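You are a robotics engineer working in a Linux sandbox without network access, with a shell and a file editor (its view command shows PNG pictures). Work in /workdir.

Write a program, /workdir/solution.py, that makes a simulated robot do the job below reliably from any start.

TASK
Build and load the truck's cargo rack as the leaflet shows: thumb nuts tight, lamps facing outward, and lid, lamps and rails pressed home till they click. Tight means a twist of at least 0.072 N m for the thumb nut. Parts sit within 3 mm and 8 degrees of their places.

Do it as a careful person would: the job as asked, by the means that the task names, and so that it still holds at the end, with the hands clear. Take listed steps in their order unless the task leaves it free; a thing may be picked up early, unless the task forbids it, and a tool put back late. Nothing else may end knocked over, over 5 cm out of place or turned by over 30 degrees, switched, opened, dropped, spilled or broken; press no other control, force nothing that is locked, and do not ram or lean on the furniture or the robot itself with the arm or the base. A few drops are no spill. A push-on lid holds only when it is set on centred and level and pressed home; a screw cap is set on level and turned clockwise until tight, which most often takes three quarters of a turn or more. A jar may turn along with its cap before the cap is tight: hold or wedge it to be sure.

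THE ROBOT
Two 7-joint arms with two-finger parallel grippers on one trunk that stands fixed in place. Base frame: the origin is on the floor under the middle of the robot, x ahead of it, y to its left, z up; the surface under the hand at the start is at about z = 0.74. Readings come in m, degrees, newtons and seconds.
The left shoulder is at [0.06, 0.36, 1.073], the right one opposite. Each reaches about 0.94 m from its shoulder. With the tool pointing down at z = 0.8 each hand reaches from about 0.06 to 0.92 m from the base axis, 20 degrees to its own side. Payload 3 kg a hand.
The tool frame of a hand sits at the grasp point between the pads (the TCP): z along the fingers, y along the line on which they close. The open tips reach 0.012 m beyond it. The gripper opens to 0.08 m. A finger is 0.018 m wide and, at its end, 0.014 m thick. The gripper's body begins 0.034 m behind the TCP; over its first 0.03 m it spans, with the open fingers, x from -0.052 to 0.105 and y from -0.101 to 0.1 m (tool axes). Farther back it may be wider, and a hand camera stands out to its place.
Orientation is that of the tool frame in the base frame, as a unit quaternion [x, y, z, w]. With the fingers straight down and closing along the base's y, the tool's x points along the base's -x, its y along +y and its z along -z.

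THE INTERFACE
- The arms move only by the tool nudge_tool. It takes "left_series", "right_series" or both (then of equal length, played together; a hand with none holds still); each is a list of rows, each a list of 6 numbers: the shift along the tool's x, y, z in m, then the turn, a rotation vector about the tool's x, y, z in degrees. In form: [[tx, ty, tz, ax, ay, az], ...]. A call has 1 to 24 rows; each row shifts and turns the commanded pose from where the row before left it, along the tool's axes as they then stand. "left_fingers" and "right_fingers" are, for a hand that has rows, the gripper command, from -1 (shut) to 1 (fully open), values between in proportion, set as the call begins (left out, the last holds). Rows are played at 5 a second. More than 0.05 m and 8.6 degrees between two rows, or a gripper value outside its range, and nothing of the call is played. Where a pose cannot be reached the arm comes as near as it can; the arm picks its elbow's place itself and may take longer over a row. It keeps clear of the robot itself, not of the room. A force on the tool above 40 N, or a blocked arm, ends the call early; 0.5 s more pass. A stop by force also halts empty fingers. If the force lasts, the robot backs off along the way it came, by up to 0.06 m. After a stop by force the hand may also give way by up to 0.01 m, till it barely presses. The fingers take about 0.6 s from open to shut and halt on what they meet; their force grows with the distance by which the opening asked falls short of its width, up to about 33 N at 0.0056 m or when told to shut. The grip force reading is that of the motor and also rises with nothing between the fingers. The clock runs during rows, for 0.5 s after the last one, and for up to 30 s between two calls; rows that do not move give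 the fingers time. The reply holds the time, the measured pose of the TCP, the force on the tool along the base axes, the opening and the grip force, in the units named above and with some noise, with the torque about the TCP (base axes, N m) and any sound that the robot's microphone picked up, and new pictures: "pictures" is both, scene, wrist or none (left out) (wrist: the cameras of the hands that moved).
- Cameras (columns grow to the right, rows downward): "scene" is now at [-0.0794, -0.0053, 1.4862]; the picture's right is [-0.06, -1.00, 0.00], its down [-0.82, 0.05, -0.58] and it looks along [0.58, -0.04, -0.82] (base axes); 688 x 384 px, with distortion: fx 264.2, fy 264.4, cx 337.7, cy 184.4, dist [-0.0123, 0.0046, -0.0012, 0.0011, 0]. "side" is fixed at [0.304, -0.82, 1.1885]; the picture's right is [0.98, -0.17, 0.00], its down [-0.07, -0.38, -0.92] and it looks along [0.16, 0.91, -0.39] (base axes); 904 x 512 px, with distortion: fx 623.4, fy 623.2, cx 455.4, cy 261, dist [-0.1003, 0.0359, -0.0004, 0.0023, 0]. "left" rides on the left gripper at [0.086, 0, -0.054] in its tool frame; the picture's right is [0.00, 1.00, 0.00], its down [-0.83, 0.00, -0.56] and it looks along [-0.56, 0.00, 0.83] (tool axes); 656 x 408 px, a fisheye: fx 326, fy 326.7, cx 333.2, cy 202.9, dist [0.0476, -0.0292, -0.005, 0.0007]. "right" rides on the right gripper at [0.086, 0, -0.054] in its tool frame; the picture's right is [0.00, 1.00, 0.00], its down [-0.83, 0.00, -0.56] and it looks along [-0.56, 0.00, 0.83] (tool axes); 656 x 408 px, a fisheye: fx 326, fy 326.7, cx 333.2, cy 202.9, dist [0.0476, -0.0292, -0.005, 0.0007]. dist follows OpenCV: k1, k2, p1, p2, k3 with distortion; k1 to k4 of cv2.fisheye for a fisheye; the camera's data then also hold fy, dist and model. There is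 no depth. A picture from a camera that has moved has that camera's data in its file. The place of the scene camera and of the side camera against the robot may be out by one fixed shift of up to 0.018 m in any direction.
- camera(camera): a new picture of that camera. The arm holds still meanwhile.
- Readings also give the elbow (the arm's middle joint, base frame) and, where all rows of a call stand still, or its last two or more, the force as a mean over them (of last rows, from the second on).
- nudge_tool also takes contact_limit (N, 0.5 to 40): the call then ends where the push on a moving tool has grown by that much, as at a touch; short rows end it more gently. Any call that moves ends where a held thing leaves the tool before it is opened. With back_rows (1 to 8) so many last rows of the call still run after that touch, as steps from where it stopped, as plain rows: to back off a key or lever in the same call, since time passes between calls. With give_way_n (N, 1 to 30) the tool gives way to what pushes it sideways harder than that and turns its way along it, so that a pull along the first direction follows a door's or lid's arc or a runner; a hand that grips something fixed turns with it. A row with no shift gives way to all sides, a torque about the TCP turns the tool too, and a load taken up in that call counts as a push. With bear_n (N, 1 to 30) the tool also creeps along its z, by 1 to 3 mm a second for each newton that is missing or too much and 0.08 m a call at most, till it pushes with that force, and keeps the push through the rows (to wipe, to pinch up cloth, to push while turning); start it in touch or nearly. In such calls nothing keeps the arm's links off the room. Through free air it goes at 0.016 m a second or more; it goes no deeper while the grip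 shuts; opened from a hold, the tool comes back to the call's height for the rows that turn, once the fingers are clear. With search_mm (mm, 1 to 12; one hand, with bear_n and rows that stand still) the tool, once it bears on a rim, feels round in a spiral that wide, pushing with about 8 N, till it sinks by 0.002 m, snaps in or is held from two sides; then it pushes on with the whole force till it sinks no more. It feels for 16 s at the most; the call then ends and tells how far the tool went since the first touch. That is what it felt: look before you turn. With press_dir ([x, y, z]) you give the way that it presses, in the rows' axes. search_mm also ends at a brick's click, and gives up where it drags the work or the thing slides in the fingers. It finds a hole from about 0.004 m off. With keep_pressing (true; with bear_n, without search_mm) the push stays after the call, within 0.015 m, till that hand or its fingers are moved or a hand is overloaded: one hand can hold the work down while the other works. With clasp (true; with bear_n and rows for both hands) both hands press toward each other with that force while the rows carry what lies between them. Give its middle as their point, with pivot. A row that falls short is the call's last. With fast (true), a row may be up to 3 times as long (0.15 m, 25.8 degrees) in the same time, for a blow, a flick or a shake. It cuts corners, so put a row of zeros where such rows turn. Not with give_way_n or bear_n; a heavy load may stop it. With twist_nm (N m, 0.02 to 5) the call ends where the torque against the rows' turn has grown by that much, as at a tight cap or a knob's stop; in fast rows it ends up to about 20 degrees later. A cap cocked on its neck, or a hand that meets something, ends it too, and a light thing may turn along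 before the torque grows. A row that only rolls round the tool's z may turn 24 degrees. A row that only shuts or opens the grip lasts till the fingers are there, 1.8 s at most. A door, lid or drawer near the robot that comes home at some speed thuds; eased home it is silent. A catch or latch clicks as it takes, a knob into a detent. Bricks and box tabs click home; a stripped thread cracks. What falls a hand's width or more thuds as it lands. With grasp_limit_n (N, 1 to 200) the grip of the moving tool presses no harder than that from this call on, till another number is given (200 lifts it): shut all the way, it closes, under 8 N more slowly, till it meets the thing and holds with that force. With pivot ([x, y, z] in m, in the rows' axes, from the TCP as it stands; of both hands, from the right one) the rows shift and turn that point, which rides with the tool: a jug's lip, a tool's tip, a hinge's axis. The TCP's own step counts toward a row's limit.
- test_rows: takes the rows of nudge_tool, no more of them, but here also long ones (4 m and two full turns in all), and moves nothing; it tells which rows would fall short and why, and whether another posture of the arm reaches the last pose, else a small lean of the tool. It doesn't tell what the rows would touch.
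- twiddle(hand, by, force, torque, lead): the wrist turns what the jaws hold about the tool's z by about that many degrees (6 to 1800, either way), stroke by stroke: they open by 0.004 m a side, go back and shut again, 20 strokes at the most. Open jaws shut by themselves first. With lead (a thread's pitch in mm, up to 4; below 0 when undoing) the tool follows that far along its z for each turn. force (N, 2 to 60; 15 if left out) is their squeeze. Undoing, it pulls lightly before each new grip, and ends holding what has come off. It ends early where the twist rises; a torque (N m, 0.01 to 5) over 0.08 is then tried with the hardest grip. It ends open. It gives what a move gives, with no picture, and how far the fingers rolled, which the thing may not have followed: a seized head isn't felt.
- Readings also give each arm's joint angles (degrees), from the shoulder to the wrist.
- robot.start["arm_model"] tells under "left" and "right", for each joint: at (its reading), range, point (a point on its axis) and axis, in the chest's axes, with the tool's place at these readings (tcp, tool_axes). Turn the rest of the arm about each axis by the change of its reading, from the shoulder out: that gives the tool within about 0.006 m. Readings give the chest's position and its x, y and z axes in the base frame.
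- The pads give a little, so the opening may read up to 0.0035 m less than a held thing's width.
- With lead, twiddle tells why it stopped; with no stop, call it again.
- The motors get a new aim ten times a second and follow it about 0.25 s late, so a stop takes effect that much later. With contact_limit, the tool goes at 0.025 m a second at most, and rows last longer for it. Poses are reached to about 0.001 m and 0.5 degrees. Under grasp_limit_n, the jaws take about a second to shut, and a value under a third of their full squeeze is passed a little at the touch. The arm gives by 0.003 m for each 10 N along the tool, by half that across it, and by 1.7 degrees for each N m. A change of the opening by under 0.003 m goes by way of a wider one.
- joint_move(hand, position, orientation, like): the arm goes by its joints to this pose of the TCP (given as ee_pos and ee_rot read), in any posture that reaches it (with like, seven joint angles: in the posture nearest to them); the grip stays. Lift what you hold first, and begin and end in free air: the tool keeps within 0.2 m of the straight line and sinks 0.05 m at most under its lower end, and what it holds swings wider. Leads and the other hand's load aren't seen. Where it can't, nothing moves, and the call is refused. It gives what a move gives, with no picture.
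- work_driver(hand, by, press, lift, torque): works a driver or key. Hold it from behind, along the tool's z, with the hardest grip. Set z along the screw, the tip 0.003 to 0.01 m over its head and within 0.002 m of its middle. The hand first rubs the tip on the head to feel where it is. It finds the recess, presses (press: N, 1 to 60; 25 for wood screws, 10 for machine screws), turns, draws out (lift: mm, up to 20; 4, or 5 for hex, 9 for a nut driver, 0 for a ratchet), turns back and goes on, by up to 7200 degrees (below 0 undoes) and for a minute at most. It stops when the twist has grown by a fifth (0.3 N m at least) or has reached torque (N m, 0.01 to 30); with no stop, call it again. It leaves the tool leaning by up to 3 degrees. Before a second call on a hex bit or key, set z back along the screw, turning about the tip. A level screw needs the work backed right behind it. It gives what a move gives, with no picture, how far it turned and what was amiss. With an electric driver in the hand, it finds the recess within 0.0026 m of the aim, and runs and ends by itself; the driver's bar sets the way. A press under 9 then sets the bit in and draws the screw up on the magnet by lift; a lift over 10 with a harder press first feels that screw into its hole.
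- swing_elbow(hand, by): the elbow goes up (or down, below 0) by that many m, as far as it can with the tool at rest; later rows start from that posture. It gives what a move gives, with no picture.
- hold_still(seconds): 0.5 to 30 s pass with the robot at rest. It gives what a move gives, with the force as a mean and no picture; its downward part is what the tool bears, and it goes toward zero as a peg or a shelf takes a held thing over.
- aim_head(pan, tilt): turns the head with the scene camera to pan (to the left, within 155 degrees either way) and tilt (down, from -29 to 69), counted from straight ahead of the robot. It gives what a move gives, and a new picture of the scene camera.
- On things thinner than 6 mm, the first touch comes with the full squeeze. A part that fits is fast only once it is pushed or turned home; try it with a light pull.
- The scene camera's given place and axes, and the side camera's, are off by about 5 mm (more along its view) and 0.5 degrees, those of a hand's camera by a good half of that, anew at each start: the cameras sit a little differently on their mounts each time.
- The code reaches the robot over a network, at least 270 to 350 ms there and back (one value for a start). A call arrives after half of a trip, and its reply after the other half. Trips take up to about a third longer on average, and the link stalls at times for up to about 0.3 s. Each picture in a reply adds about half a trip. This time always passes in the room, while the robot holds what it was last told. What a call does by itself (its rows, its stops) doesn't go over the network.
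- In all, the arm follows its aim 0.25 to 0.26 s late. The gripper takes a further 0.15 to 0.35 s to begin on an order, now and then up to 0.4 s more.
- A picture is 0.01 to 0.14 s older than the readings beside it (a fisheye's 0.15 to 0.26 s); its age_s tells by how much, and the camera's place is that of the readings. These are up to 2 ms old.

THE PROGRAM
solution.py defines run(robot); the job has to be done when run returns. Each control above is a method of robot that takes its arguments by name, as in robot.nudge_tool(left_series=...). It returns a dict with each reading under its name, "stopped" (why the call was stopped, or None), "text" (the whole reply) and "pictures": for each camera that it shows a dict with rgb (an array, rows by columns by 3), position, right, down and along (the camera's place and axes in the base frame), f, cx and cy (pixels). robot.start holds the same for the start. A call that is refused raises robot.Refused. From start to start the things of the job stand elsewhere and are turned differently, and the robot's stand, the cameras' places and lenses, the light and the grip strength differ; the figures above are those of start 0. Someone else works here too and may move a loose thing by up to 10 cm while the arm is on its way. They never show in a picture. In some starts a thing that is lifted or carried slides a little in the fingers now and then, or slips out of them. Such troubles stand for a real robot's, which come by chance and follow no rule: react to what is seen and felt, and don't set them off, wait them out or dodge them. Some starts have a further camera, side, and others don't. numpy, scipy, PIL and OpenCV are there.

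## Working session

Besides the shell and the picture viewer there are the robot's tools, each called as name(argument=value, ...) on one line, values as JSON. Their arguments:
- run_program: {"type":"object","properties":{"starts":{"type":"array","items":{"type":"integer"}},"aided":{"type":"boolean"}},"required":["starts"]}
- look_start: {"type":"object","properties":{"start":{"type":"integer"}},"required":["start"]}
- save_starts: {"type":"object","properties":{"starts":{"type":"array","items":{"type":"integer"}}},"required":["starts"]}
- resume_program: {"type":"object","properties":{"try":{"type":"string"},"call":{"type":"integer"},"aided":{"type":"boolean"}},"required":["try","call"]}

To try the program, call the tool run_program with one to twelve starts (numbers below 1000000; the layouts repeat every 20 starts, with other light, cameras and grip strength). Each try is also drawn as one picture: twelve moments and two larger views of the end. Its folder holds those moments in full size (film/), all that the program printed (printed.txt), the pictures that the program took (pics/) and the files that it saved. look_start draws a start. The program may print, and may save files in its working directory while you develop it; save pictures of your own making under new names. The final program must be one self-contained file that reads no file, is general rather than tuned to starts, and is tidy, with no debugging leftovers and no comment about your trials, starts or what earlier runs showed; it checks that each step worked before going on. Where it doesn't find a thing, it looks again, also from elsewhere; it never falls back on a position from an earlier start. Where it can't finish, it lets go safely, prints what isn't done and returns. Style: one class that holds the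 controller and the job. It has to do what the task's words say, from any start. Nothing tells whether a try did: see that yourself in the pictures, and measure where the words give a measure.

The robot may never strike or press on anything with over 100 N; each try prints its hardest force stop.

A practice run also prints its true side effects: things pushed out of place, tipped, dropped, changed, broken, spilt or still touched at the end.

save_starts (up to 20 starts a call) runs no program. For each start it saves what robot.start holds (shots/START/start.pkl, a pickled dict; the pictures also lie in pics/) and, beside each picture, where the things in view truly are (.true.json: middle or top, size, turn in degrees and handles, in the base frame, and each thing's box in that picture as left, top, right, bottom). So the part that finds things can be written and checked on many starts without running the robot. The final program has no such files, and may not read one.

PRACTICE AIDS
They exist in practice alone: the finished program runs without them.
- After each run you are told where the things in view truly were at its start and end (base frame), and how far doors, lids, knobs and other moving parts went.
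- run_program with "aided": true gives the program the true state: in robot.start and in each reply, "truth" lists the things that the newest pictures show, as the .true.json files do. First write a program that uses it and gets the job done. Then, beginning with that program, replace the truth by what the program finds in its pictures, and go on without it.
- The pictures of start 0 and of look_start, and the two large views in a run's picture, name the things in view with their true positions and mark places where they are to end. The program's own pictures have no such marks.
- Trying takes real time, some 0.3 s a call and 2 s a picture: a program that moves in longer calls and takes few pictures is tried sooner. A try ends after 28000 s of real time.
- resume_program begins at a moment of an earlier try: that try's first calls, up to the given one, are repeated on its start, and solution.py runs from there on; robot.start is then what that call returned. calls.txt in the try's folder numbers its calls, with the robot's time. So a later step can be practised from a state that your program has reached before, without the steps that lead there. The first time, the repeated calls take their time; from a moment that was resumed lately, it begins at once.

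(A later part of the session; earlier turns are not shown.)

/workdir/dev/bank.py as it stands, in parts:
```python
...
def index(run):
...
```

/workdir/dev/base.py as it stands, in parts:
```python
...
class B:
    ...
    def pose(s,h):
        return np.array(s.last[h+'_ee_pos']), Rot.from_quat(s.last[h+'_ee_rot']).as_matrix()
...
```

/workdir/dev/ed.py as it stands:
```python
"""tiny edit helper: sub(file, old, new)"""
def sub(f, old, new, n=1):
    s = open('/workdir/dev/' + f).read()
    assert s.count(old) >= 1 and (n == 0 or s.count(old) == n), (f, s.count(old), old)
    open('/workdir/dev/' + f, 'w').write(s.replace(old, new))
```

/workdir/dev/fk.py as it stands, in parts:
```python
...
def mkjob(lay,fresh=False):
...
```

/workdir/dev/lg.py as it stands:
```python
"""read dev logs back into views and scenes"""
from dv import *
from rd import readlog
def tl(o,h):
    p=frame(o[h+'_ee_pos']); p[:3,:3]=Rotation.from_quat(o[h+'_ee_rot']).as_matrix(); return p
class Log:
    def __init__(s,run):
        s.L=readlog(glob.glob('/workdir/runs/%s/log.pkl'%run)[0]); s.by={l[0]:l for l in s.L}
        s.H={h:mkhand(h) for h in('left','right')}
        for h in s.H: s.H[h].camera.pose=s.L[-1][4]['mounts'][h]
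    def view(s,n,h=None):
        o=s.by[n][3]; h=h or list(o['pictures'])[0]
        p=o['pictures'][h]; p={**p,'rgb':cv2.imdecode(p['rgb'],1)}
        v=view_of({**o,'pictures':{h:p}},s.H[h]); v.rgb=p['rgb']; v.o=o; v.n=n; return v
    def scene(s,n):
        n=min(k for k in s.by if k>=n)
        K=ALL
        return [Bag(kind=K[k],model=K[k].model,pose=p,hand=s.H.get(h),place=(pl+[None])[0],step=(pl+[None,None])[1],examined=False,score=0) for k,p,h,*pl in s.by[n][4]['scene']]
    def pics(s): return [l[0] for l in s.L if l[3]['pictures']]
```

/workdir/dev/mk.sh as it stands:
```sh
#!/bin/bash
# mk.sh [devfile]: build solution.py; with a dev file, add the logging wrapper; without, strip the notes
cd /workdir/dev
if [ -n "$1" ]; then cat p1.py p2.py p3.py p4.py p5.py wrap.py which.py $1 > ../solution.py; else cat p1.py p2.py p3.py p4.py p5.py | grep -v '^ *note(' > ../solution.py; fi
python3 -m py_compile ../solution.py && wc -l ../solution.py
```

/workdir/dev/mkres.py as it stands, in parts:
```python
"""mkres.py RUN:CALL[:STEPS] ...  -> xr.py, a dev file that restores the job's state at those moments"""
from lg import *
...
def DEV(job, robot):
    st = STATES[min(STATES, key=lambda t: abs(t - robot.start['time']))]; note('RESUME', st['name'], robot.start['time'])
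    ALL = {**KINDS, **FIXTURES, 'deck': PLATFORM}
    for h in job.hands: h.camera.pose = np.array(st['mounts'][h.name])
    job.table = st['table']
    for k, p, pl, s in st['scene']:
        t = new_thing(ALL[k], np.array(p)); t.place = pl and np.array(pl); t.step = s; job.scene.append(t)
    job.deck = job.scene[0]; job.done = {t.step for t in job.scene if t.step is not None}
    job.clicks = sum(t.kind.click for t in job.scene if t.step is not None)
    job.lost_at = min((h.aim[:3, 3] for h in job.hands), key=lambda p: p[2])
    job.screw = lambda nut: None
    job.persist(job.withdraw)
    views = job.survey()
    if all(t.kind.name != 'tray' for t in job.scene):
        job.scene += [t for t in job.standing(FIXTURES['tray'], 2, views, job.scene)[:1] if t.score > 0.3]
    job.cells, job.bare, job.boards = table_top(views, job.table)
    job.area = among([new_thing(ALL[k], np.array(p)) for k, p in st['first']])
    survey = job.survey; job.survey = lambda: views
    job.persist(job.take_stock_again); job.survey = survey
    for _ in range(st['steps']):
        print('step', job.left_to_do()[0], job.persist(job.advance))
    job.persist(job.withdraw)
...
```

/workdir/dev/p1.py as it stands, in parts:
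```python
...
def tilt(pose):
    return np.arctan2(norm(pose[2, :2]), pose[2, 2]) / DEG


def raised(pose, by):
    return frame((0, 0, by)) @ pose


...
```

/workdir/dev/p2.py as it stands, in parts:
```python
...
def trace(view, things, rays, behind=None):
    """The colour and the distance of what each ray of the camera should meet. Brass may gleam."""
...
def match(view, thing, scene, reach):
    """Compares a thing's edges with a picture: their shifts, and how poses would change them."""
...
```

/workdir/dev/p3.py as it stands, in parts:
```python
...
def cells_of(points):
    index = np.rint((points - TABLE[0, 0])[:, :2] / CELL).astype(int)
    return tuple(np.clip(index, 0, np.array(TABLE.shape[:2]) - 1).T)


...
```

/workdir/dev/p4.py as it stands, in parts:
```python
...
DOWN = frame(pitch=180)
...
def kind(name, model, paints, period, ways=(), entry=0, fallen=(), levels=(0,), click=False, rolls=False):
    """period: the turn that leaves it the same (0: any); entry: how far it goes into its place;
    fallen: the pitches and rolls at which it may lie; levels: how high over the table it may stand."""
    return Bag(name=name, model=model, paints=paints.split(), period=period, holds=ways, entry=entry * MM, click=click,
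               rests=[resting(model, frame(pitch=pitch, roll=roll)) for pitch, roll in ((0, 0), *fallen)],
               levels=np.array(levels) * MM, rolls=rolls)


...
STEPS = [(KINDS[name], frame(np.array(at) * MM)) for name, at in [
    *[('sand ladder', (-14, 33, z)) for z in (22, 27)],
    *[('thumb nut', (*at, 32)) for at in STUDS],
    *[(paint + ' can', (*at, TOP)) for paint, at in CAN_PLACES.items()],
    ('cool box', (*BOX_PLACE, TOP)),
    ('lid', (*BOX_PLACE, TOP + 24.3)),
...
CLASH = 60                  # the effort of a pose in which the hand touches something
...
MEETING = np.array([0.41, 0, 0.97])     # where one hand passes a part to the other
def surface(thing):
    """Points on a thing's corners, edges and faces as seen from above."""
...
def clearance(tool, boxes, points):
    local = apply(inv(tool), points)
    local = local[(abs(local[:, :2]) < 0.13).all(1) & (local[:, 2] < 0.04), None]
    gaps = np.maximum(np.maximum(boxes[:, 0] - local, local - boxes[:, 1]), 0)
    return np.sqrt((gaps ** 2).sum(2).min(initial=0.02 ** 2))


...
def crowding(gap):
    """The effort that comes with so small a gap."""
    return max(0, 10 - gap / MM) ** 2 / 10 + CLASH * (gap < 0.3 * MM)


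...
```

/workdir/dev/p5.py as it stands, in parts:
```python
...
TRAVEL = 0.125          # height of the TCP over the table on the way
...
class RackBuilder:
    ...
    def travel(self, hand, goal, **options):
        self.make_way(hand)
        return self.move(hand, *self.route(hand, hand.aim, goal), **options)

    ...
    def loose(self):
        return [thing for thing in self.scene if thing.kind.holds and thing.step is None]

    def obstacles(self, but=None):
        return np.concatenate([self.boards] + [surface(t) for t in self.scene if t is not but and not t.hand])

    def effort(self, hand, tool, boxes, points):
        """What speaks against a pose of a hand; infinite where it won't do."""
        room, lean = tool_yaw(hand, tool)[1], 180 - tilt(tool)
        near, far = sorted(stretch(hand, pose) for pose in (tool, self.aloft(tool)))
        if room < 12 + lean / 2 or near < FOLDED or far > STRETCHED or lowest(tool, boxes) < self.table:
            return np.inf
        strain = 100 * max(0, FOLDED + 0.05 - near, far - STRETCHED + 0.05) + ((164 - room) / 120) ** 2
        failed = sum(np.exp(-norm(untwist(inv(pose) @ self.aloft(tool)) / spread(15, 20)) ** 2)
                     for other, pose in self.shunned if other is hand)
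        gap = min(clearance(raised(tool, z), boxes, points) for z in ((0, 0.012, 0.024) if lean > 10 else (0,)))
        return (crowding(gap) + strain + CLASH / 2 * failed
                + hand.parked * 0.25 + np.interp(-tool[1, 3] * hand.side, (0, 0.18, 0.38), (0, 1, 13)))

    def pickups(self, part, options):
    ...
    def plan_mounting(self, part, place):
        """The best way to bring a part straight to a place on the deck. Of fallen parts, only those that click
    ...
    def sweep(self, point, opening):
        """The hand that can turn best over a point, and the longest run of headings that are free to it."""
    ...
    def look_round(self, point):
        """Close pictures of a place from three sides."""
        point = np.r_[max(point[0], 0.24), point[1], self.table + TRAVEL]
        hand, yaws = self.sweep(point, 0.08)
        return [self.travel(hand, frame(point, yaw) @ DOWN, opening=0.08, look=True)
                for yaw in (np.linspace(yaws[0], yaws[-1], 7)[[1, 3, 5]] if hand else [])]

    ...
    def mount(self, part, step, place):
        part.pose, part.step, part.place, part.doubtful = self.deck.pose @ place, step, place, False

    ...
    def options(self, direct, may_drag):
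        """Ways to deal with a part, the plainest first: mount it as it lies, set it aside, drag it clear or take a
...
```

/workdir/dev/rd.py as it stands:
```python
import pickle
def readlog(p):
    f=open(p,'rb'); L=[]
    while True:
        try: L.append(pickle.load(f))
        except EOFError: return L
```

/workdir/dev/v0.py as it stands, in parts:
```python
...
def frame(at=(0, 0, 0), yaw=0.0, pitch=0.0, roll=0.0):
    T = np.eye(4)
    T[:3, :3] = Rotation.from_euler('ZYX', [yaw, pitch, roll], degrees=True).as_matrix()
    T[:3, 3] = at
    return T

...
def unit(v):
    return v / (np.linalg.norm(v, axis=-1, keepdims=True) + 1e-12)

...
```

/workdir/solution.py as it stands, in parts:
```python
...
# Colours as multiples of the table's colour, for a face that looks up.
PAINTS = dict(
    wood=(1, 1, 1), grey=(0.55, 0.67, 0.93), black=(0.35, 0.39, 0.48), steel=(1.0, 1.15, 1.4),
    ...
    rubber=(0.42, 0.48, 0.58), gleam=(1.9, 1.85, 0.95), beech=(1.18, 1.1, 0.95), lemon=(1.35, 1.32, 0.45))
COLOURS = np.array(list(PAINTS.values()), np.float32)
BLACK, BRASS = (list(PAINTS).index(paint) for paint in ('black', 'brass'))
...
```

```bash
cd /workdir/dev; for r in 026_start82 027_start61; do echo == $r; grep -v 'known' ../runs/$r/trace.txt | awk '/^[0-9]/{n=$1} n>=8' | grep '##\|bear\|stopped\|joint' | cut -c1-200 | grep -v 'elbow\|swing\|test_\|## deck\|## at' | head -40; done
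```

```text
== 026_start82
      ## examine tool chest [0.6 -0.01 0.769] [0.555 600 -14.8 769 -0.314 0.0978 -0.944] [0.374 601 -11.7 769 -0.971 -0.08 -0.225] [0.318 601 -11.2 768 0.00 -0.09 0.996]
      ## PART tool chest left 68.69 [0.6 -0.01 0.781] [161 45 26.7]
      ## way alone unsteady to [0.479 -0.152 0.752] 90 w 43.6 [-7.23 1.59 -1.93]
      ## look 0.6407 [-0.202 -0.466 1.16 0.225 2.05 -0.524]
      ## check 0.6267 [-0.01 0.334 -1.35 0.03 -0.121 0.388] tool chest
      ## grip 0.6 [-0.135 -0.528 -0.672 -0.06 -0.206 0.07]
24 t814/753 nudge left=12 contact=2.5 -> [480.7,-151.4,758.2] F[-0.3,0.2,0.8] M[0.02,-0.03,-0.01] w44.2 q3,7=[56,-16] | stopped in row 12 (left hand): CONTACT
      ## examine tool chest [0.479 -0.165 0.752] [0.466 480 -165 751 -1 -0.01 -0.01] [0.466 480 -165 751 -1 -0.01 -0.01] [0.36 480 -163 753 -0.00 0.00 1]
      ## PART tool chest right 12.07 [0.48 -0.152 0.752] [90 15 0]
      ## way relay steady to [0.479 -0.165 0.74] 0 w 43.7 [-10.9 -0.00 8.52]
      ## look 0.5425 [-0.254 -0.321 -0.843 0.264 -0.561 0.111]
      ## check 0.3946 [0.316 -0.143 -0.05 0.03 -0.233 -0.09] tool chest
      ## grip -0.3 [-1.32 1.32 -1.11 0.0989 -0.123 -0.02]
      ## held 0.05912 [-0.301 -0.00 0.744 0.305 -1.22 -0.05] 0.064 [-0.727 -0.04 0.743]
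      ## grip -0.6 [-1.28 0.15 1.42 -0.01 -0.02 0.112]
52 t917/856 nudge right=12 contact=2.5 -> [480.2,-165.1,762.3] F[0.6,-0.3,1.0] M[0.03,0.0,0.03] w21.2 q3,7=[34,-74] | stopped in row 12 (right hand): CONTACT
      ## examine tool chest [0.479 -0.165 0.753] [0.465 479 -164 753 0.01 0.00 1] [0.462 479 -164 753 0.01 0.00 1] [0.313 478 -165 751 -1 0.00 -0.02]
      ## PART tool chest right 7.261 [0.479 -0.164 0.74] [0.00 0.00 0.06]
      ## way alone steady to [0.628 -0.04 0.754] 0.06426 w 21.8 [0.00 0.00 24]
      ## look 0.3908 [0.111 -0.08 0.00 0.00 0.00 -0.304]
      ## check 0.3235 [-0.162 -0.423 1.17 0.423 0.0975 0.187] tool chest
      ## grip -0.5 [0.39 -0.238 0.01 0.106 -0.04 0.04]
      ## held 0.2606 [1.54 -0.11 0.176 0.71 -2.19 -0.136] 0.3484 [0.241 -0.14 2.11]
66 t980/926 nudge right=11 bear_n=6 give_wa=1 press_d=[-0.01,-0.01,1.0] -> [629.0,-35.5,780.8] F[-0.08,-0.35,4.08] M[-0.09,-0.02,0.0] w21.3 q3,7=[19,41]
67 t982/929 nudge right=6 bear_n=1.5 give_wa=1 press_d=[-0.0,-0.0,1.0] -> [627.9,-35.3,781.0] F[0.56,-0.14,2.28] M[0.0,-0.07,-0.01] w21.3 q3,7=[19,41]
      ## check 0.6188 [-0.38 -1.06 1.57 0.263 0.04 -0.361] tool chest
== 027_start61
      ## PART lamp right 3.202 [0.632 -0.233 0.74] [0.00 0.00 0.07]
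      ## look 0.6299 [-0.01 0.824 -0.00 0.00 0.00 -0.234]
      ## check 0.5818 [-0.18 0.954 -1.15 0.102 -0.05 -0.272] lamp
      ## grip -1.4 [0.505 0.168 -0.555 0.0986 0.06 -0.162]
      ## held 0.5406 [0.105 -0.499 0.07 0.414 -0.722 -0.32] 0.5766 [0.0986 -0.535 -0.03]
20 t1117/869 nudge right=13 bear_n=6 give_wa=1 press_d=[-0.01,-0.01,1.0] -> [501.9,-115.6,782.0] F[-0.21,-0.58,3.04] M[-0.03,-0.04,-0.03] w12.3 q3,7=[12,39] | heard: snap
21 t1119/874 nudge right=6 bear_n=1.5 give_wa=1 press_d=[-0.01,-0.01,1.0] -> [501.9,-115.6,782.0] F[0.71,-0.07,2.46] M[-0.04,-0.07,-0.02] w12.3 q3,7=[12,39]
      ## check 0.4949 [-0.07 -0.06 -0.43 -0.00 0.02 -0.726] lamp
```

```bash
cd /workdir/dev; export OMP_NUM_THREADS=1; grep -v known ../runs/025_start67/trace.txt | sed -n '8,34p' | cut -c1-160; python3 - <<'E'
from lg import *
L=Log('025_start67'); P=L.pics(); print(P[:22])
ns=[n for n in P if n>10][:2]
ims=[L.view(n,'left').rgb for n in ns]+[L.view(n,'left').rgb for n in [n for n in P if n>ns[1]][:2]]
cv2.imwrite('/tmp/a.png',np.vstack([np.hstack(ims[:2]),np.hstack(ims[2:4])])[...,::-1])
E
```

```text
7 t700/448 nudge left=14 right=14 fast=True picture=wrist fingers=1 fingers=1 -> [360.2,328.1,1040.7] F[-0.19,0.05,-0.21] M[0.0,-0.02,-0.04] w79.9 q3,7=[-20,15]
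8 t704/452 nudge left=12 right=12 fast=True picture=wrist fingers=1 fingers=1 -> [361.8,100.0,1040.1] F[-0.15,-0.27,-0.03] M[0.02,0.01,0.01] w79.9 q3,7=[-5,34]
9 t707/455 nudge left=10 right=10 fast=True picture=wrist fingers=1 fingers=1 -> [520.4,100.2,1040.4] F[0.42,-0.19,-0.04] M[0.02,0.01,-0.03] w79.9 q3,7=[-10,24]
10 t710/459 nudge left=10 right=10 fast=True picture=wrist fingers=1 fingers=1 -> [681.2,101.6,1040.1] F[0.24,-0.31,0.22] M[-0.04,0.01,0.02] w79.9 q3,7=[-11,17]
      ## deck 0.5873 [-0.07 0.06 0.07 0.01 0.00 -0.02]
11 t724/473 nudge right=11 fast=True -> [461.6,-450.6,1300.7] F[-1.2,0.3,-0.1] M[0.0,-0.01,-0.03] w80.0 q3,7=[37,-33]
12 t0/474 test_ left=4 | every row is in reach
13 t0/474 test_ left=10 | every row is in reach
      ## PART green can left 124 [0.805 0.238 0.75] [90 0 2.66]
      ## way alone steady to [0.642 0.294 0.748] 90 w 46 [-0.312 6.76 23]
14 t728/477 nudge left=11 fast=True picture=wrist fingers=0.4 -> [824.1,252.2,865.2] F[0.25,-0.12,-0.22] M[0.01,-0.01,0.01] w55.9 q3,7=[-6,-47]
      ## look 0.5408 [0.405 -1.3 -0.399 0.487 -0.02 -0.13]
15 t730/479 nudge left=5 picture=wrist -> [822.8,252.3,815.6] F[0.04,-0.21,-0.37] M[-0.01,0.01,0.02] w55.9 q3,7=[-5,-47]
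      ## check -0.3242 [0.04 0.08 -2.29 -0.02 -0.03 -1.15] green can
      ## SETBACK the green can has moved
16 t732/480 nudge left=2 fingers=0.55 -> [822.8,252.3,815.8] F[0.27,0.17,-0.23] M[-0.05,-0.01,0.02] w62.1 q3,7=[-5,-47]
17 t736/482 nudge left=20 fast=True -> [459.6,451.6,1299.6] F[-0.1,-0.5,0.0] M[0.01,0.03,0.02] w62.1 q3,7=[-16,-7]
18 t741/486 nudge left=17 right=17 fast=True picture=wrist fingers=1 fingers=1 -> [520.5,329.9,1040.2] F[-0.29,0.34,0.0] M[-0.05,0.03,0.01] w80.1 q3,7=[-10,4]
19 t744/489 nudge left=10 right=10 fast=True picture=wrist fingers=1 fingers=1 -> [680.5,331.2,1039.7] F[0.08,0.17,-0.22] M[-0.01,0.02,0.02] w80.1 q3,7=[-10,0]
20 t748/493 nudge left=14 right=14 fast=True picture=wrist fingers=1 fingers=1 -> [358.8,330.6,1040.6] F[-0.15,-0.12,-0.1] M[-0.07,0.03,0.02] w80.1 q3,7=[-8,8]
21 t752/497 nudge left=12 right=12 fast=True picture=wrist fingers=1 fingers=1 -> [360.0,99.2,1040.7] F[-0.02,-0.24,-0.13] M[-0.01,0.0,0.02] w80.1 q3,7=[10,30]
22 t755/501 nudge left=10 right=10 fast=True picture=wrist fingers=1 fingers=1 -> [520.5,99.7,1040.0] F[-0.05,0.13,-0.21] M[0.02,0.02,-0.01] w80.1 q3,7=[6,25]
23 t758/504 nudge left=10 right=10 fast=True picture=wrist fingers=1 fingers=1 -> [679.9,100.2,1040.9] F[0.06,-0.22,0.08] M[-0.04,-0.02,0.0] w80.1 q3,7=[3,22]
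      ## deck 0.5992 [-0.06 -0.01 0.01 0.00 0.00 -0.01]
      ## examine green can [0.898 0.282 0.75]
24 t782/534 nudge right=11 fast=True -> [458.6,-449.1,1298.4] F[0.0,0.0,0.0] M[-0.01,0.01,0.01] w80.0 q3,7=[37,-32]
25 t786/538 nudge left=14 fast=True picture=wrist fingers=1.0 -> [755.9,354.1,864.7] F[0.28,0.32,-0.49] M[-0.03,-0.01,0.01] w80.1 q3,7=[18,-124]
[5, 6, 7, 8, 9, 10, 14, 15, 18, 19, 20, 21, 22, 23, 25, 26, 27, 28, 29, 30, 33, 34]
```

```bash
cd /workdir/dev; export OMP_NUM_THREADS=1; python3 - <<'E'
from lg import *
L=Log('025_start67')
ims=[L.view(n,'left').rgb for n in (14,15,18,19)]
cv2.imwrite('/tmp/a.png',np.vstack([np.hstack(ims[:2]),np.hstack(ims[2:4])])[...,::-1])
E
```

```text
(no output)
```

View /tmp/a.png

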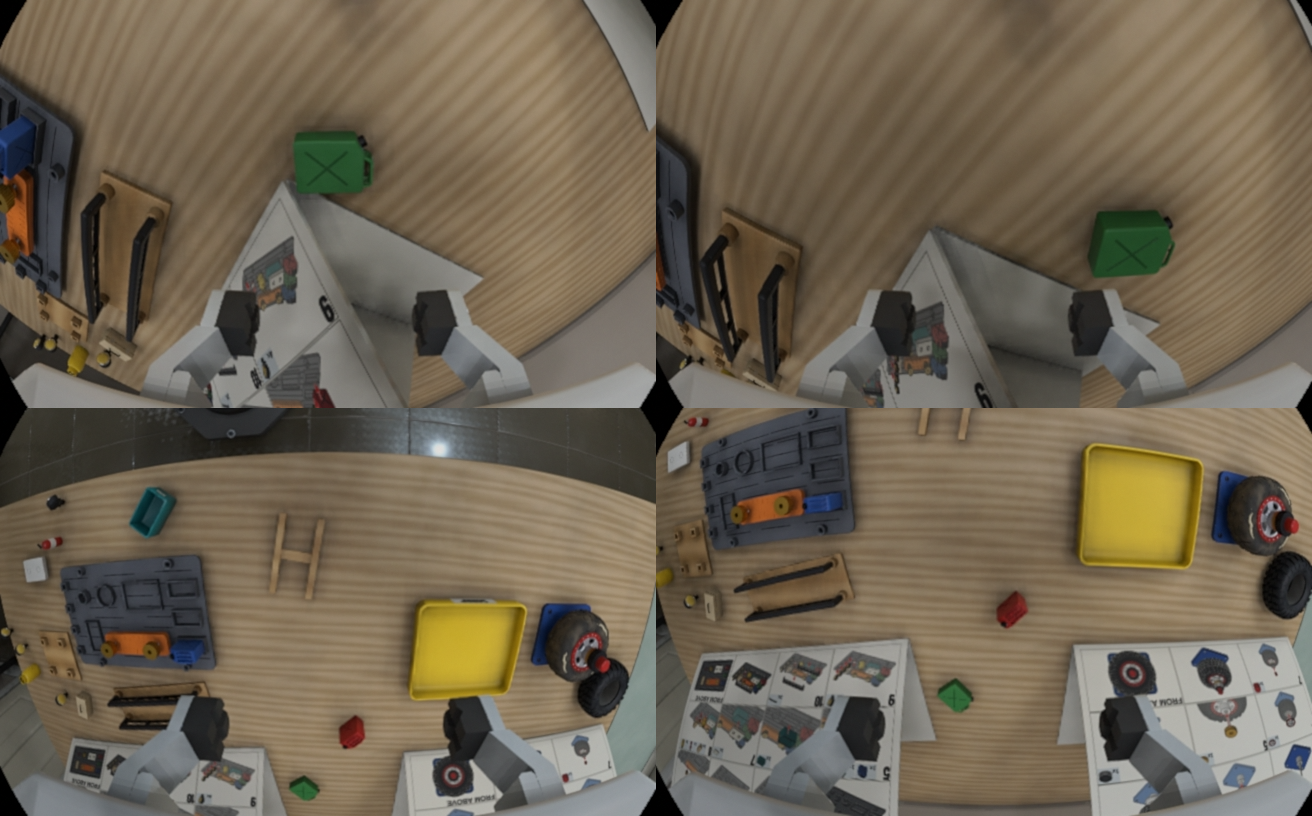

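```bash
cd /workdir/dev; export OMP_NUM_THREADS=1 OPENBLAS_NUM_THREADS=1; python3 - <<'E'
from ed import sub
sub('p5.py','''        """Close pictures of a place from three sides."""
        point = np.r_[max(point[0], 0.24), point[1], self.table + TRAVEL]
        hand, yaws = self.sweep(point, 0.08)
        return [self.travel(hand, frame(point, yaw) @ DOWN, opening=0.08, look=True)
''','''        """Close pictures of a place from three sides, taken from as near to it as a hand has room to turn."""
        point = np.array([max(point[0], 0.24), point[1]])
        for back in (0, 0.04, 0.08, 0.12):
            spot = np.r_[point + back * unit(MEETING[:2] - point), self.table + TRAVEL]
            hand, yaws = self.sweep(spot, 0.08)
            if len(yaws) > 6:
                break
        return [self.travel(hand, frame(spot, yaw) @ DOWN, opening=0.08, look=True)
''')
sub('mkres.py',"t.step = s; job.scene.append(t)","t.step = s; t.examined = tilt(t.pose) > 25; job.scene.append(t)")
E
python3 mkres.py 020_start72:40 020_start69:40 020_start67:199 021_start82:232 020_start61:286 025_start67:15 >/dev/null; cat ../runs/025_start67/calls.txt | sed -n '1,3p;212,216p'; wc -l ../runs/025_start67/calls.txt; python3 mkres.py 020_start67:199 020_start61:286 020_start67:581 020_start69:586 && ./mk.sh xr.py
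```

```text
1 2.8 s nudge_tool
2 6.0 s nudge_tool
3 10.1 s nudge_tool
212 724.4 s test_rows
213 727.5 s nudge_tool
214 729.6 s nudge_tool
215 731.5 s nudge_tool
216 736.5 s nudge_tool
292 ../runs/025_start67/calls.txt
{680.4: '020_start67:199', 1037.8: '020_start61:286', 1957.4: '020_start67:581', 2520.9: '020_start69:586'}
1921 ../solution.py
```

resume_program(try="020_start67", call=199, aided=true)

```text
start 67: the program ran to its end; ended at 1130 s after 125 calls; force stops 5, the hardest at 40 N; side effects: none; picture: runs/028_start67/film.png
truly, at the start (base frame, m): cargo rack deck middle [0.588, 0.047, 0.762], turned -89.0 degrees; sand ladder middle [0.482, 0.29, 0.752], turned -100.0 degrees; sand ladder middle [0.543, 0.279, 0.752], turned -100.0 degrees; red jerry can middle [0.721, 0.224, 0.764], turned -56.0 degrees; green jerry can middle [0.551, 0.381, 0.764], turned 24.0 degrees; blue jerry can middle [0.793, 0.371, 0.764], turned -7.0 degrees; model cool box middle [0.45, 0.11, 0.755], turned -37.0 degrees; model gas bottle middle [0.699, -0.233, 0.763], turned 75.0 degrees; model fire extinguisher middle [0.472, -0.078, 0.763], turned 52.0 degrees; model tool chest middle [0.753, -0.107, 0.751], turned 73.0 degrees; thumb nut middle [0.635, 0.258, 0.748], turned 44.0 degrees; thumb nut middle [0.478, 0.2, 0.748], turned -158.0 degrees; cool box lid middle [0.51, -0.142, 0.747], turned -89.0 degrees; model spot lamp middle [0.416, -0.06, 0.757], turned -137.0 degrees; model spot lamp middle [0.621, -0.279, 0.757], turned 148.0 degrees; model spot lamp middle [0.743, -0.159, 0.757], turned 118.0 degrees
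truly, at the end (base frame, m): cargo rack deck middle [0.587, 0.048, 0.762], turned -89.0 degrees; sand ladder middle [0.619, 0.063, 0.769], turned -89.0 degrees; sand ladder middle [0.619, 0.062, 0.764], turned -89.0 degrees; red jerry can middle [0.757, 0.355, 0.764], turned -45.0 degrees; green jerry can middle [0.898, 0.283, 0.748], turned 129.0 degrees; blue jerry can middle [0.622, 0.145, 0.778], turned -89.0 degrees; model cool box middle [0.45, 0.11, 0.755], turned -37.0 degrees; model gas bottle middle [0.699, -0.233, 0.763], turned 75.0 degrees; model fire extinguisher middle [0.472, -0.078, 0.763], turned 52.0 degrees; model tool chest middle [0.753, -0.107, 0.751], turned 73.0 degrees; thumb nut middle [0.618, 0.099, 0.785], turned 47.0 degrees; thumb nut middle [0.62, 0.027, 0.785], turned 167.0 degrees; cool box lid middle [0.51, -0.142, 0.747], turned -89.0 degrees; model spot lamp middle [0.416, -0.06, 0.757], turned -137.0 degrees; model spot lamp middle [0.621, -0.279, 0.757], turned 148.0 degrees; model spot lamp middle [0.743, -0.159, 0.757], turned 118.0 degrees
Setback: stopped in row 3 (left hand): the force on the tool passed its limit at 40 N (the readings are from after the stop); the commanded pose is now the measured one.
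Setback: stopped in row 3 (left hand): the force on the tool passed its limit at 40 N (the readings are from after the stop); the commanded pose is now the measured one.
Setback: stopped in row 3 (left hand): the force on the tool passed its limit at 40 N (the readings are from after the stop); the commanded pose is now the measured one.
Setback: stopped in row 4 (left hand): the force on the tool passed its limit at 40 N (the readings are from after the stop); the commanded pose is now the measured one.
Setback: stopped in row 4 (left hand): the force on the tool passed its limit at 40 N (the readings are from after the stop); the commanded pose is now the measured one.
Setback: the hand met something short of the green can.
step 5 False
```

```bash
cd /workdir/dev; grep -v 'known' ../runs/028_start67/trace.txt | awk '/^[0-9]/{n=$1} n>=10' | grep -v 'left=1. right=1.\|test_\|## deck' | cut -c1-230 | head -64
```

```text
      ## DRAG green can left 0.03223 [6.95 39.4 0] [0.788 0.248 0.768] 20
11 t727/66 nudge right=11 fast=True -> [461.8,-451.0,1300.6] F[-0.6,1.2,0.1] M[-0.01,0.03,-0.02] w80.0 q3,7=[38,-33]
12 t730/69 nudge left=12 fast=True fingers=-1.0 -> [787.1,248.1,783.5] F[0.8,0.2,-0.5] M[-0.02,0.01,0.03] w0.0 q3,7=[1,-38]
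13 t733/70 nudge left=8 contact=2 -> [787.3,247.7,764.9] F[-0.3,0.3,0.5] M[0.0,0.03,-0.02] w0.0 q3,7=[2,-38]
14 t738/73 nudge left=22 bear_n=3 press_d=[0.34,-0.0,0.94] -> [794.9,287.4,754.5] F[-1.3,1.5,2.4] M[0.05,0.04,0.01] w0.0 q3,7=[3,-42]
15 t740/74 nudge left=5 -> [795.1,287.4,865.7] F[0.0,-0.4,1.0] M[-0.03,-0.01,0.02] w0.0 q3,7=[2,-39]
16 t743/77 nudge left=8 fast=True picture=wrist fingers=1.0 -> [829.2,291.5,864.9] F[0.2,-0.16,-0.18] M[0.01,-0.03,0.0] w79.9 q3,7=[3,-72]
17 t745/80 nudge left=7 fast=True picture=wrist fingers=1.0 -> [829.4,291.3,864.6] F[0.04,-0.06,0.23] M[0.01,0.0,0.01] w79.9 q3,7=[-3,-34]
18 t748/82 nudge left=7 fast=True picture=wrist fingers=1.0 -> [829.2,291.7,864.7] F[-0.28,0.09,-0.27] M[-0.02,0.04,-0.02] w79.9 q3,7=[-9,3]
      ## examine green can [0.83 0.292 0.75] [0.661 898 282 748 -0.03 1 0.00] [0.567 899 282 748 0.04 -0.999 0.01] [0.301 887 287 763 0.02 -0.14 0.99]
      ## PART green can left 136.2 [0.88 0.267 0.748] [90 15 15]
      ## way alone steady to [0.642 0.294 0.748] 90 w 34.2 [-0.00 10.9 -2.03]
22 t757/97 nudge left=7 fast=True picture=wrist fingers=0.11 -> [878.4,266.5,865.7] F[-0.91,0.34,1.15] M[-0.07,-0.03,-0.04] w43.9 q3,7=[-21,46]
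      ## look 0.5858 [0.788 -0.716 1.1 -0.333 -0.277 -0.02]
23 t759/100 nudge left=5 picture=wrist -> [879.4,265.8,851.9] F[0.3,0.1,0.7] M[-0.02,0.01,0.0] w43.9 q3,7=[-20,46] | stops so far: 1, the hardest at 40 N | stopped in row 3 (left hand): the force on the tool passed its limit at 40
      ## SETBACK stopped in row 3 (left hand): the force on the tool passed its limit at 40 N (the readings are from after the stop); the commanded pose is now the measured one
24 t761/101 nudge left=2 fingers=0.25 -> [879.4,265.7,852.3] F[-0.1,0.28,-0.15] M[0.01,-0.01,-0.04] w49.9 q3,7=[-20,46] | stops so far: 1, the hardest at 40 N
25 t766/104 nudge left=20 fast=True -> [461.1,450.8,1300.2] F[-0.7,1.0,0.5] M[-0.01,-0.01,0.0] w49.9 q3,7=[-24,-2] | stops so far: 1, the hardest at 40 N
32 t804/146 nudge right=11 fast=True -> [461.8,-449.9,1300.4] F[-0.3,0.5,0.7] M[-0.01,0.01,-0.02] w80.0 q3,7=[37,-32] | stops so far: 1, the hardest at 40 N
33 t807/149 nudge left=11 picture=wrist fingers=1.0 -> [830.5,241.0,864.1] F[-0.06,0.37,0.0] M[0.01,0.02,-0.03] w79.9 q3,7=[-3,-32] | stops so far: 1, the hardest at 40 N
34 t811/152 nudge left=13 fast=True picture=wrist fingers=1.0 -> [831.9,240.4,866.5] F[0.42,-0.23,0.6] M[-0.01,0.02,-0.03] w79.9 q3,7=[-9,-6] | stops so far: 1, the hardest at 40 N
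35 t815/155 nudge left=14 fast=True picture=wrist fingers=1.0 -> [831.7,241.0,864.4] F[0.21,-0.48,-0.06] M[0.02,0.0,0.01] w79.9 q3,7=[-13,20] | stops so far: 1, the hardest at 40 N
      ## examine green can [0.9 0.282 0.748] [0.537 898 282 750 -0.02 1 -0.02] [0.476 898 282 750 0.05 -0.999 0.01] [0.242 883 277 766 0.15 -0.05 0.988]
      ## PART green can left 162.9 [0.88 0.268 0.748] [90 15 15]
      ## way alone steady to [0.642 0.294 0.748] 90 w 34.2 [-0.00 6.42 -0.838]
41 t827/171 nudge left=6 fast=True picture=wrist fingers=0.11 -> [878.2,267.5,864.7] F[0.05,-0.08,0.33] M[-0.01,-0.01,-0.02] w43.9 q3,7=[-22,44] | stops so far: 1, the hardest at 40 N
      ## look 0.5547 [0.168 -0.966 1.42 -0.11 0.532 -0.123]
42 t829/173 nudge left=5 picture=wrist -> [879.4,268.0,841.6] F[-0.4,0.1,-0.3] M[0.02,0.02,-0.02] w43.9 q3,7=[-21,45] | stops so far: 2, the hardest at 40 N | stopped in row 3 (left hand): the force on the tool passed its limit at
      ## SETBACK stopped in row 3 (left hand): the force on the tool passed its limit at 40 N (the readings are from after the stop); the commanded pose is now the measured one
43 t831/174 nudge left=2 fingers=0.25 -> [879.5,267.0,841.5] F[0.03,0.23,0.02] M[-0.06,-0.03,0.01] w49.9 q3,7=[-21,45] | stops so far: 2, the hardest at 40 N
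44 t836/177 nudge left=21 fast=True -> [459.5,450.2,1299.3] F[-0.3,-0.2,0.2] M[-0.01,0.0,-0.01] w49.9 q3,7=[-25,-2] | stops so far: 2, the hardest at 40 N
51 t876/225 nudge right=11 fast=True -> [458.8,-450.6,1299.3] F[0.6,-0.3,0.6] M[0.0,-0.03,-0.02] w80.0 q3,7=[36,-31] | stops so far: 2, the hardest at 40 N
52 t879/228 nudge left=11 picture=wrist fingers=1.0 -> [836.4,241.1,864.1] F[0.15,-0.2,-0.05] M[-0.05,-0.02,0.0] w79.9 q3,7=[-5,-35] | stops so far: 2, the hardest at 40 N
53 t883/232 nudge left=16 fast=True picture=wrist fingers=1.0 -> [835.9,241.8,864.3] F[0.15,-0.18,-0.19] M[0.0,0.0,0.04] w79.9 q3,7=[-10,-12] | stops so far: 2, the hardest at 40 N
54 t887/236 nudge left=16 fast=True picture=wrist fingers=1.0 -> [837.4,241.4,865.7] F[0.16,-0.34,0.18] M[-0.01,-0.02,0.01] w79.9 q3,7=[-12,11] | stops so far: 2, the hardest at 40 N
      ## examine green can [0.906 0.281 0.739] [0.591 898 282 749 -0.03 0.999 -0.01] [0.525 899 282 749 0.05 -0.999 -0.00] [0.277 886 283 764 0.149 -0.01 0.989]
      ## PART green can left 195.2 [0.88 0.268 0.748] [90 15 15]
      ## way alone steady to [0.642 0.294 0.748] 90 w 34.2 [-0.00 10.9 -2.03]
62 t903/256 nudge left=7 fast=True picture=wrist fingers=0.11 -> [878.5,264.8,865.7] F[-0.12,0.0,-0.14] M[0.0,0.02,-0.01] w44.1 q3,7=[-22,44] | stops so far: 2, the hardest at 40 N
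      ## look 0.6003 [-0.178 -0.614 1.26 -0.271 0.09 -0.09]
63 t905/258 nudge left=5 picture=wrist -> [878.2,266.7,837.5] F[-0.7,0.8,0.5] M[0.0,0.0,0.03] w44.1 q3,7=[-22,45] | stops so far: 3, the hardest at 40 N | stopped in row 3 (left hand): the force on the tool passed its limit at 40 
      ## SETBACK stopped in row 3 (left hand): the force on the tool passed its limit at 40 N (the readings are from after the stop); the commanded pose is now the measured one
64 t906/259 nudge left=2 fingers=0.25 -> [878.2,266.6,837.4] F[0.1,0.09,0.18] M[-0.02,-0.03,0.03] w50.2 q3,7=[-22,45] | stops so far: 3, the hardest at 40 N
65 t912/261 nudge left=21 fast=True -> [463.4,449.9,1300.9] F[-0.6,0.4,0.1] M[-0.01,-0.05,0.01] w50.2 q3,7=[-26,-1] | stops so far: 3, the hardest at 40 N
72 t951/309 nudge right=11 fast=True -> [461.0,-449.4,1301.0] F[-0.3,0.0,0.5] M[-0.01,0.03,0.0] w80.0 q3,7=[36,-31] | stops so far: 3, the hardest at 40 N
73 t954/313 nudge left=11 picture=wrist fingers=1.0 -> [830.5,243.6,865.5] F[0.23,0.31,0.04] M[0.01,-0.02,0.05] w79.9 q3,7=[-6,-33] | stops so far: 3, the hardest at 40 N
74 t958/316 nudge left=14 fast=True picture=wrist fingers=1.0 -> [829.6,242.8,865.4] F[-0.08,-0.26,-0.02] M[-0.01,0.0,-0.01] w79.9 q3,7=[-11,-7] | stops so far: 3, the hardest at 40 N
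75 t962/320 nudge left=12 fast=True picture=wrist fingers=1.0 -> [830.8,242.5,866.5] F[0.12,-0.15,0.32] M[0.01,0.0,0.01] w79.9 q3,7=[-15,19] | stops so far: 3, the hardest at 40 N
      ## examine green can [0.899 0.282 0.749] [0.633 898 282 748 -0.02 1 0.00] [0.548 899 282 749 0.04 -0.999 0.02] [0.241 881 277 765 -0.187 -0.09 0.978]
      ## PART green can left 225.1 [0.88 0.268 0.748] [90 15 15]
      ## way alone steady to [0.655 0.304 0.748] 90 w 34.2 [-0.00 10.9 -2.03]
81 t974/339 nudge left=6 fast=True picture=wrist fingers=0.11 -> [879.1,266.8,865.3] F[0.13,0.23,-0.13] M[0.01,0.01,0.05] w43.8 q3,7=[-24,44] | stops so far: 3, the hardest at 40 N
      ## look 0.5896 [-0.03 -0.702 0.849 -0.483 -0.209 -0.147]
82 t976/341 nudge left=5 picture=wrist -> [881.3,266.8,832.9] F[-0.1,-0.4,-0.2] M[0.01,-0.03,0.01] w43.8 q3,7=[-23,45] | stops so far: 4, the hardest at 40 N | stopped in row 4 (left hand): the force on the tool passed its limit a
      ## SETBACK stopped in row 4 (left hand): the force on the tool passed its limit at 40 N (the readings are from after the stop); the commanded pose is now the measured one
83 t978/342 nudge left=2 fingers=0.24 -> [881.3,266.8,832.9] F[-0.06,0.05,0.04] M[-0.02,0.02,-0.01] w50.2 q3,7=[-23,45] | stops so far: 4, the hardest at 40 N
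84 t983/345 nudge left=21 fast=True -> [459.5,452.3,1298.6] F[-0.2,-0.2,-0.3] M[-0.02,0.03,0.0] w50.2 q3,7=[-27,-1] | stops so far: 4, the hardest at 40 N
91 t1022/394 nudge right=11 fast=True -> [461.0,-448.8,1298.6] F[-0.1,-0.2,-0.2] M[0.0,-0.04,0.0] w80.0 q3,7=[36,-31] | stops so far: 4, the hardest at 40 N
92 t1025/397 nudge left=11 picture=wrist fingers=1.0 -> [830.1,242.7,864.1] F[0.36,0.19,-0.17] M[-0.01,0.02,0.02] w80.0 q3,7=[-8,-34] | stops so far: 4, the hardest at 40 N
93 t1029/401 nudge left=14 fast=True picture=wrist fingers=1.0 -> [829.4,240.6,864.8] F[0.06,-0.14,0.05] M[-0.02,0.03,0.01] w80.0 q3,7=[-13,-8] | stops so far: 4, the hardest at 40 N
94 t1032/405 nudge left=13 fast=True picture=wrist fingers=1.0 -> [828.2,243.3,865.0] F[-0.1,-0.06,0.17] M[0.0,0.0,-0.01] w80.0 q3,7=[-17,18] | stops so far: 4, the hardest at 40 N
      ## examine green can [0.899 0.282 0.749] [0.602 898 282 749 -0.02 1 -0.00] [0.522 898 282 750 0.04 -0.999 0.02] [0.24 880 277 765 -0.198 -0.09 0.976]
      ## PART green can left 254.8 [0.88 0.268 0.748] [90 15 15]
      ## way alone steady to [0.642 0.288 0.748] 90 w 34.2 [-0.00 10.9 -2.03]
```

```bash
cd /workdir/dev; export OMP_NUM_THREADS=1 OPENBLAS_NUM_THREADS=1; python3 - <<'E'
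from ed import sub
sub('p5.py','''        gap = min(clearance(raised(tool, z), boxes, points) for z in ((0, 0.012, 0.024) if lean > 10 else (0,)))
        return (crowding(gap)''','''        gap = min(clearance(raised(tool, z), boxes, points) for z in ((0, 0.012, 0.024) if lean > 10 else (0,)))
        if not gap and not clearance(raised(tool, 0.025), boxes, points):
            return np.inf
        return (crowding(gap)''')
E
python3 - <<'E'
import glob,re,numpy as np
nums=lambda s:[float(x) for x in re.findall(r'-?\d+\.?\d*(?:e-?\d+)?',s)]
for f in sorted(glob.glob('/workdir/runs/01[6-9]_*/trace.txt')+glob.glob('/workdir/runs/02[01]_*/trace.txt')):
    L=[l.strip() for l in open(f) if '##' in l]; last=None
    for i,l in enumerate(L):
        if 'PART' in l: last=l
        if 'SETBACK' in l and ('has moved' in l or 'not where it was' in l or 'did not get' in l) and 'deck' not in l and last:
            name=re.match(r'## PART (.*) (left|right)',last)[1]; a=np.array(nums(last.split('[')[1])[:3])
            nx=[m for m in L[i:i+60] if 'PART '+name in m][:1]
            if nx and '[' in nx[0]:
                b=np.array(nums(nx[0].split('[')[1])[:3]); d=np.linalg.norm((a-b)[:2])
                if d>0.02: print(f.split('/')[-2],name,a[:2],b[:2],'%.3f'%d,nx[0].split('[')[0].split()[-1],l[10:50])
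E
```

```text
017_start20 cool box [ 0.356 -0.294] [ 0.454 -0.309] 0.099 1.124  the cool box is not where it was
017_start20 cool box [0.459 0.01 ] [ 0.423 -0.103] 0.119 5.308  the cool box is not where it was
017_start47 thumb nut [0.478 0.199] [0.549 0.211] 0.072 0.1118  the fingers did not get the thumb nut
019_start68 lid [ 0.669 -0.05 ] [0.719 0.02 ] 0.086 12.57  the fingers did not get the lid
019_start75 tool chest [ 0.625 -0.336] [ 0.69  -0.329] 0.065 7.46  the tool chest has moved
020_start61 thumb nut [0.539 0.273] [0.609 0.216] 0.090 4.022  the thumb nut has moved
020_start72 thumb nut [ 0.47 -0.03] [ 0.413 -0.02 ] 0.058 3.617  the fingers did not get the thumb nut
020_start78 tool chest [ 0.694 -0.35 ] [ 0.778 -0.331] 0.086 82.05  the tool chest has moved
021_start81 tool chest [ 0.315 -0.118] [ 0.28  -0.193] 0.083 9.833  the tool chest has moved
021_start82 thumb nut [0.509 0.202] [0.477 0.279] 0.083 3.707  the thumb nut has moved
021_start82 tool chest [ 0.484 -0.17 ] [0.559 0.07 ] 0.251 140.7  the tool chest has moved
021_start82 tool chest [0.559 0.07 ] [ 0.484 -0.17 ] 0.251 18.89  the tool chest is not where it was
021_start82 tool chest [ 0.484 -0.17 ] [0.559 0.06 ] 0.242 158  the tool chest is not where it was
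021_start87 thumb nut [0.636 0.257] [0.593 0.227] 0.052 3.609  the thumb nut has moved
```

```bash
cd /workdir/dev; export OMP_NUM_THREADS=1 OPENBLAS_NUM_THREADS=1; cat > mc1.py <<'E'
"""mc1.py K N: plans for parts moved by 5-10 cm"""
from fk import *
from scipy.spatial import cKDTree
K,N=int(sys.argv[1]),int(sys.argv[2]); only=[tuple(map(int,a.split(':'))) for a in sys.argv[3:]]
def staged(lay,step):
    job=mkjob(lay)
    for k in range(step):
        sort,place=STEPS[k]; p=[t for t in job.loose() if t.kind is sort]
        if p: job.mount(p[0],k,place)
    return job
def cases(lay):
    for step in range(2,16):
        rng=np.random.default_rng(lay*100+step); job=staged(lay,step); sort,place=STEPS[step]
        ps=[t for t in job.loose() if t.kind is sort and t.pose[2,3]<job.table+0.003]
        if not ps: continue
        part=ps[rng.integers(len(ps))]; P=job.obstacles(but=part); tree=cKDTree(P[:,:2]); home=part.pose
        for _ in range(50):
            part.pose=frame(frame(yaw=rng.uniform(0,360))[:3,0]*rng.uniform(.05,.1))@home; S=surface(part)
            gap=tree.query(S[:,:2])[0].min()
            if gap>0.012 and np.isfinite(job.cells[cells_of(S)][:,2]).all() and S[:,0].min()>0.22: break
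        else: continue
        yield step,job,part,place,gap
if __name__=='__main__':
  for lay in range(K,20,N):
    for step,job,part,place,gap in cases(lay):
        if only and (lay,step) not in only: continue
        part.examined=True; t=time.time(); direct=job.plan_mounting(part,place); res=[]
        for way in job.options(direct,True):
            res.append('%s %.0f'%('direct' if way is direct else 'drag' if hasattr(way,'shift') else 'aside' if way.part is part else 'other',way.effort))
            if way.effort<=CLASH: break
        print('OK ' if len(res)==1 and way.effort<=CLASH else 'ALT' if way.effort<=CLASH else 'BAD',lay,step,part.kind.name,np.round(part.pose[:2,3],3),'gap %.0f'%(gap*1000),res,'%.0fs'%(time.time()-t),flush=True)
E
(python3 mc1.py 0 2 > /tmp/mc0.txt 2>&1 &); timeout 550 python3 mc1.py 1 2 > /tmp/mc1.txt 2>&1; sleep 5; cat /tmp/mc?.txt | cut -c1-3 | sort | uniq -c; cat /tmp/mc?.txt | grep -v '^OK'; cat /tmp/mc?.txt | grep '^OK' | grep "direct [2-6][0-9]"
```

```text
    277 OK 
```

```bash
cd /workdir/dev; cat > lint.py <<'E'
import ast,re,collections,sys
src=open('/workdir/solution.py').read(); tree=ast.parse(src)
for i,l in enumerate(src.split('\n'),1):
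    if len(l)>120 or l!=l.rstrip(): print('long/space',i,len(l),l[:80])
names=collections.Counter(); attrs=collections.Counter(); stores=collections.Counter()
for n in ast.walk(tree):
    if isinstance(n,ast.Name) and isinstance(n.ctx,ast.Load): names[n.id]+=1
    if isinstance(n,ast.Attribute): (attrs if isinstance(n.ctx,ast.Load) else stores)[n.attr]+=1
    if isinstance(n,ast.Call) and getattr(n.func,'id','')=='Bag':
        for k in n.keywords: stores[k.arg]+=1
for n in tree.body:
    ts=[n.name] if isinstance(n,(ast.FunctionDef,ast.ClassDef)) else [x.id for t in getattr(n,'targets',[]) for x in ast.walk(t) if isinstance(x,ast.Name)]
    if isinstance(n,(ast.Import,ast.ImportFrom)): ts=[a.asname or a.name for a in n.names]
    for t in ts:
        if not names[t]: print('unused',t)
    if isinstance(n,ast.ClassDef):
        for m in n.body:
            if isinstance(m,ast.FunctionDef) and not attrs[m.name]: print('unused method',m.name)
print('attrs never read',[a for a in stores if a and not attrs[a]])
for f in ast.walk(tree):
    if isinstance(f,ast.FunctionDef):
        st={x.id for x in ast.walk(f) if isinstance(x,ast.Name) and isinstance(x.ctx,ast.Store)}|{a.arg for a in f.args.args}
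        ld={x.id for x in ast.walk(f) if isinstance(x,ast.Name) and isinstance(x.ctx,ast.Load)}
        u=st-ld-{'_','self'}
        if u: print('unused local',f.name,u)
for p in re.findall(r"(\w+)=\(",src[src.index('PAINTS = dict('):src.index('COLOURS =')]):
    if len(re.findall(r"\b%s\b"%p,src))<2: print('paint',p)
import builtins
defined=set(dir(builtins))|{x.id for x in ast.walk(tree) if isinstance(x,ast.Name) and isinstance(x.ctx,ast.Store)}|{x.name for x in ast.walk(tree) if isinstance(x,(ast.FunctionDef,ast.ClassDef,ast.ExceptHandler))}|{x.arg for x in ast.walk(tree) if isinstance(x,ast.arg)}|{a.asname or a.name for n in tree.body if isinstance(n,(ast.Import,ast.ImportFrom)) for a in n.names}
print('undefined',[n for n in names if n not in defined])
E
cp ../solution.py /tmp/keep_solution.py; ./mk.sh; python3 lint.py; grep -n '#' ../solution.py | grep -v '# -----' | cut -c1-140
```

```text
1838 ../solution.py
long/space 1310 121             ways = [(hand, hand.aim, frame((x, y + 0.215 * hand.side, 1.04)) @ D
unused method __init__
attrs never read []
undefined []
66:# Colours as multiples of the table's colour, for a face that looks up.
715:# The leaflet's steps: what goes where on the deck (x, y, height over the table).
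764:CLASH = 60                  # the effort of a pose in which the hand touches something
765:TABLE_GAP = 0.8 * MM        # how near the fingertips go to the table
766:MEETING = np.array([0.41, 0, 0.97])     # where one hand passes a part to the other
964:TRAVEL = 0.125          # height of the TCP over the table on the way
965:GIVE = 0.37 * MM        # how far the arm yields to each newton
966:THREAD = 4.3 * MM       # how far a nut goes down its stud
967:LEAD = 0.8 * MM / 360   # for each degree
969:FOLDED, STRETCHED = 0.232, 0.712    # how near to its shoulder a wrist can be, and how far
```

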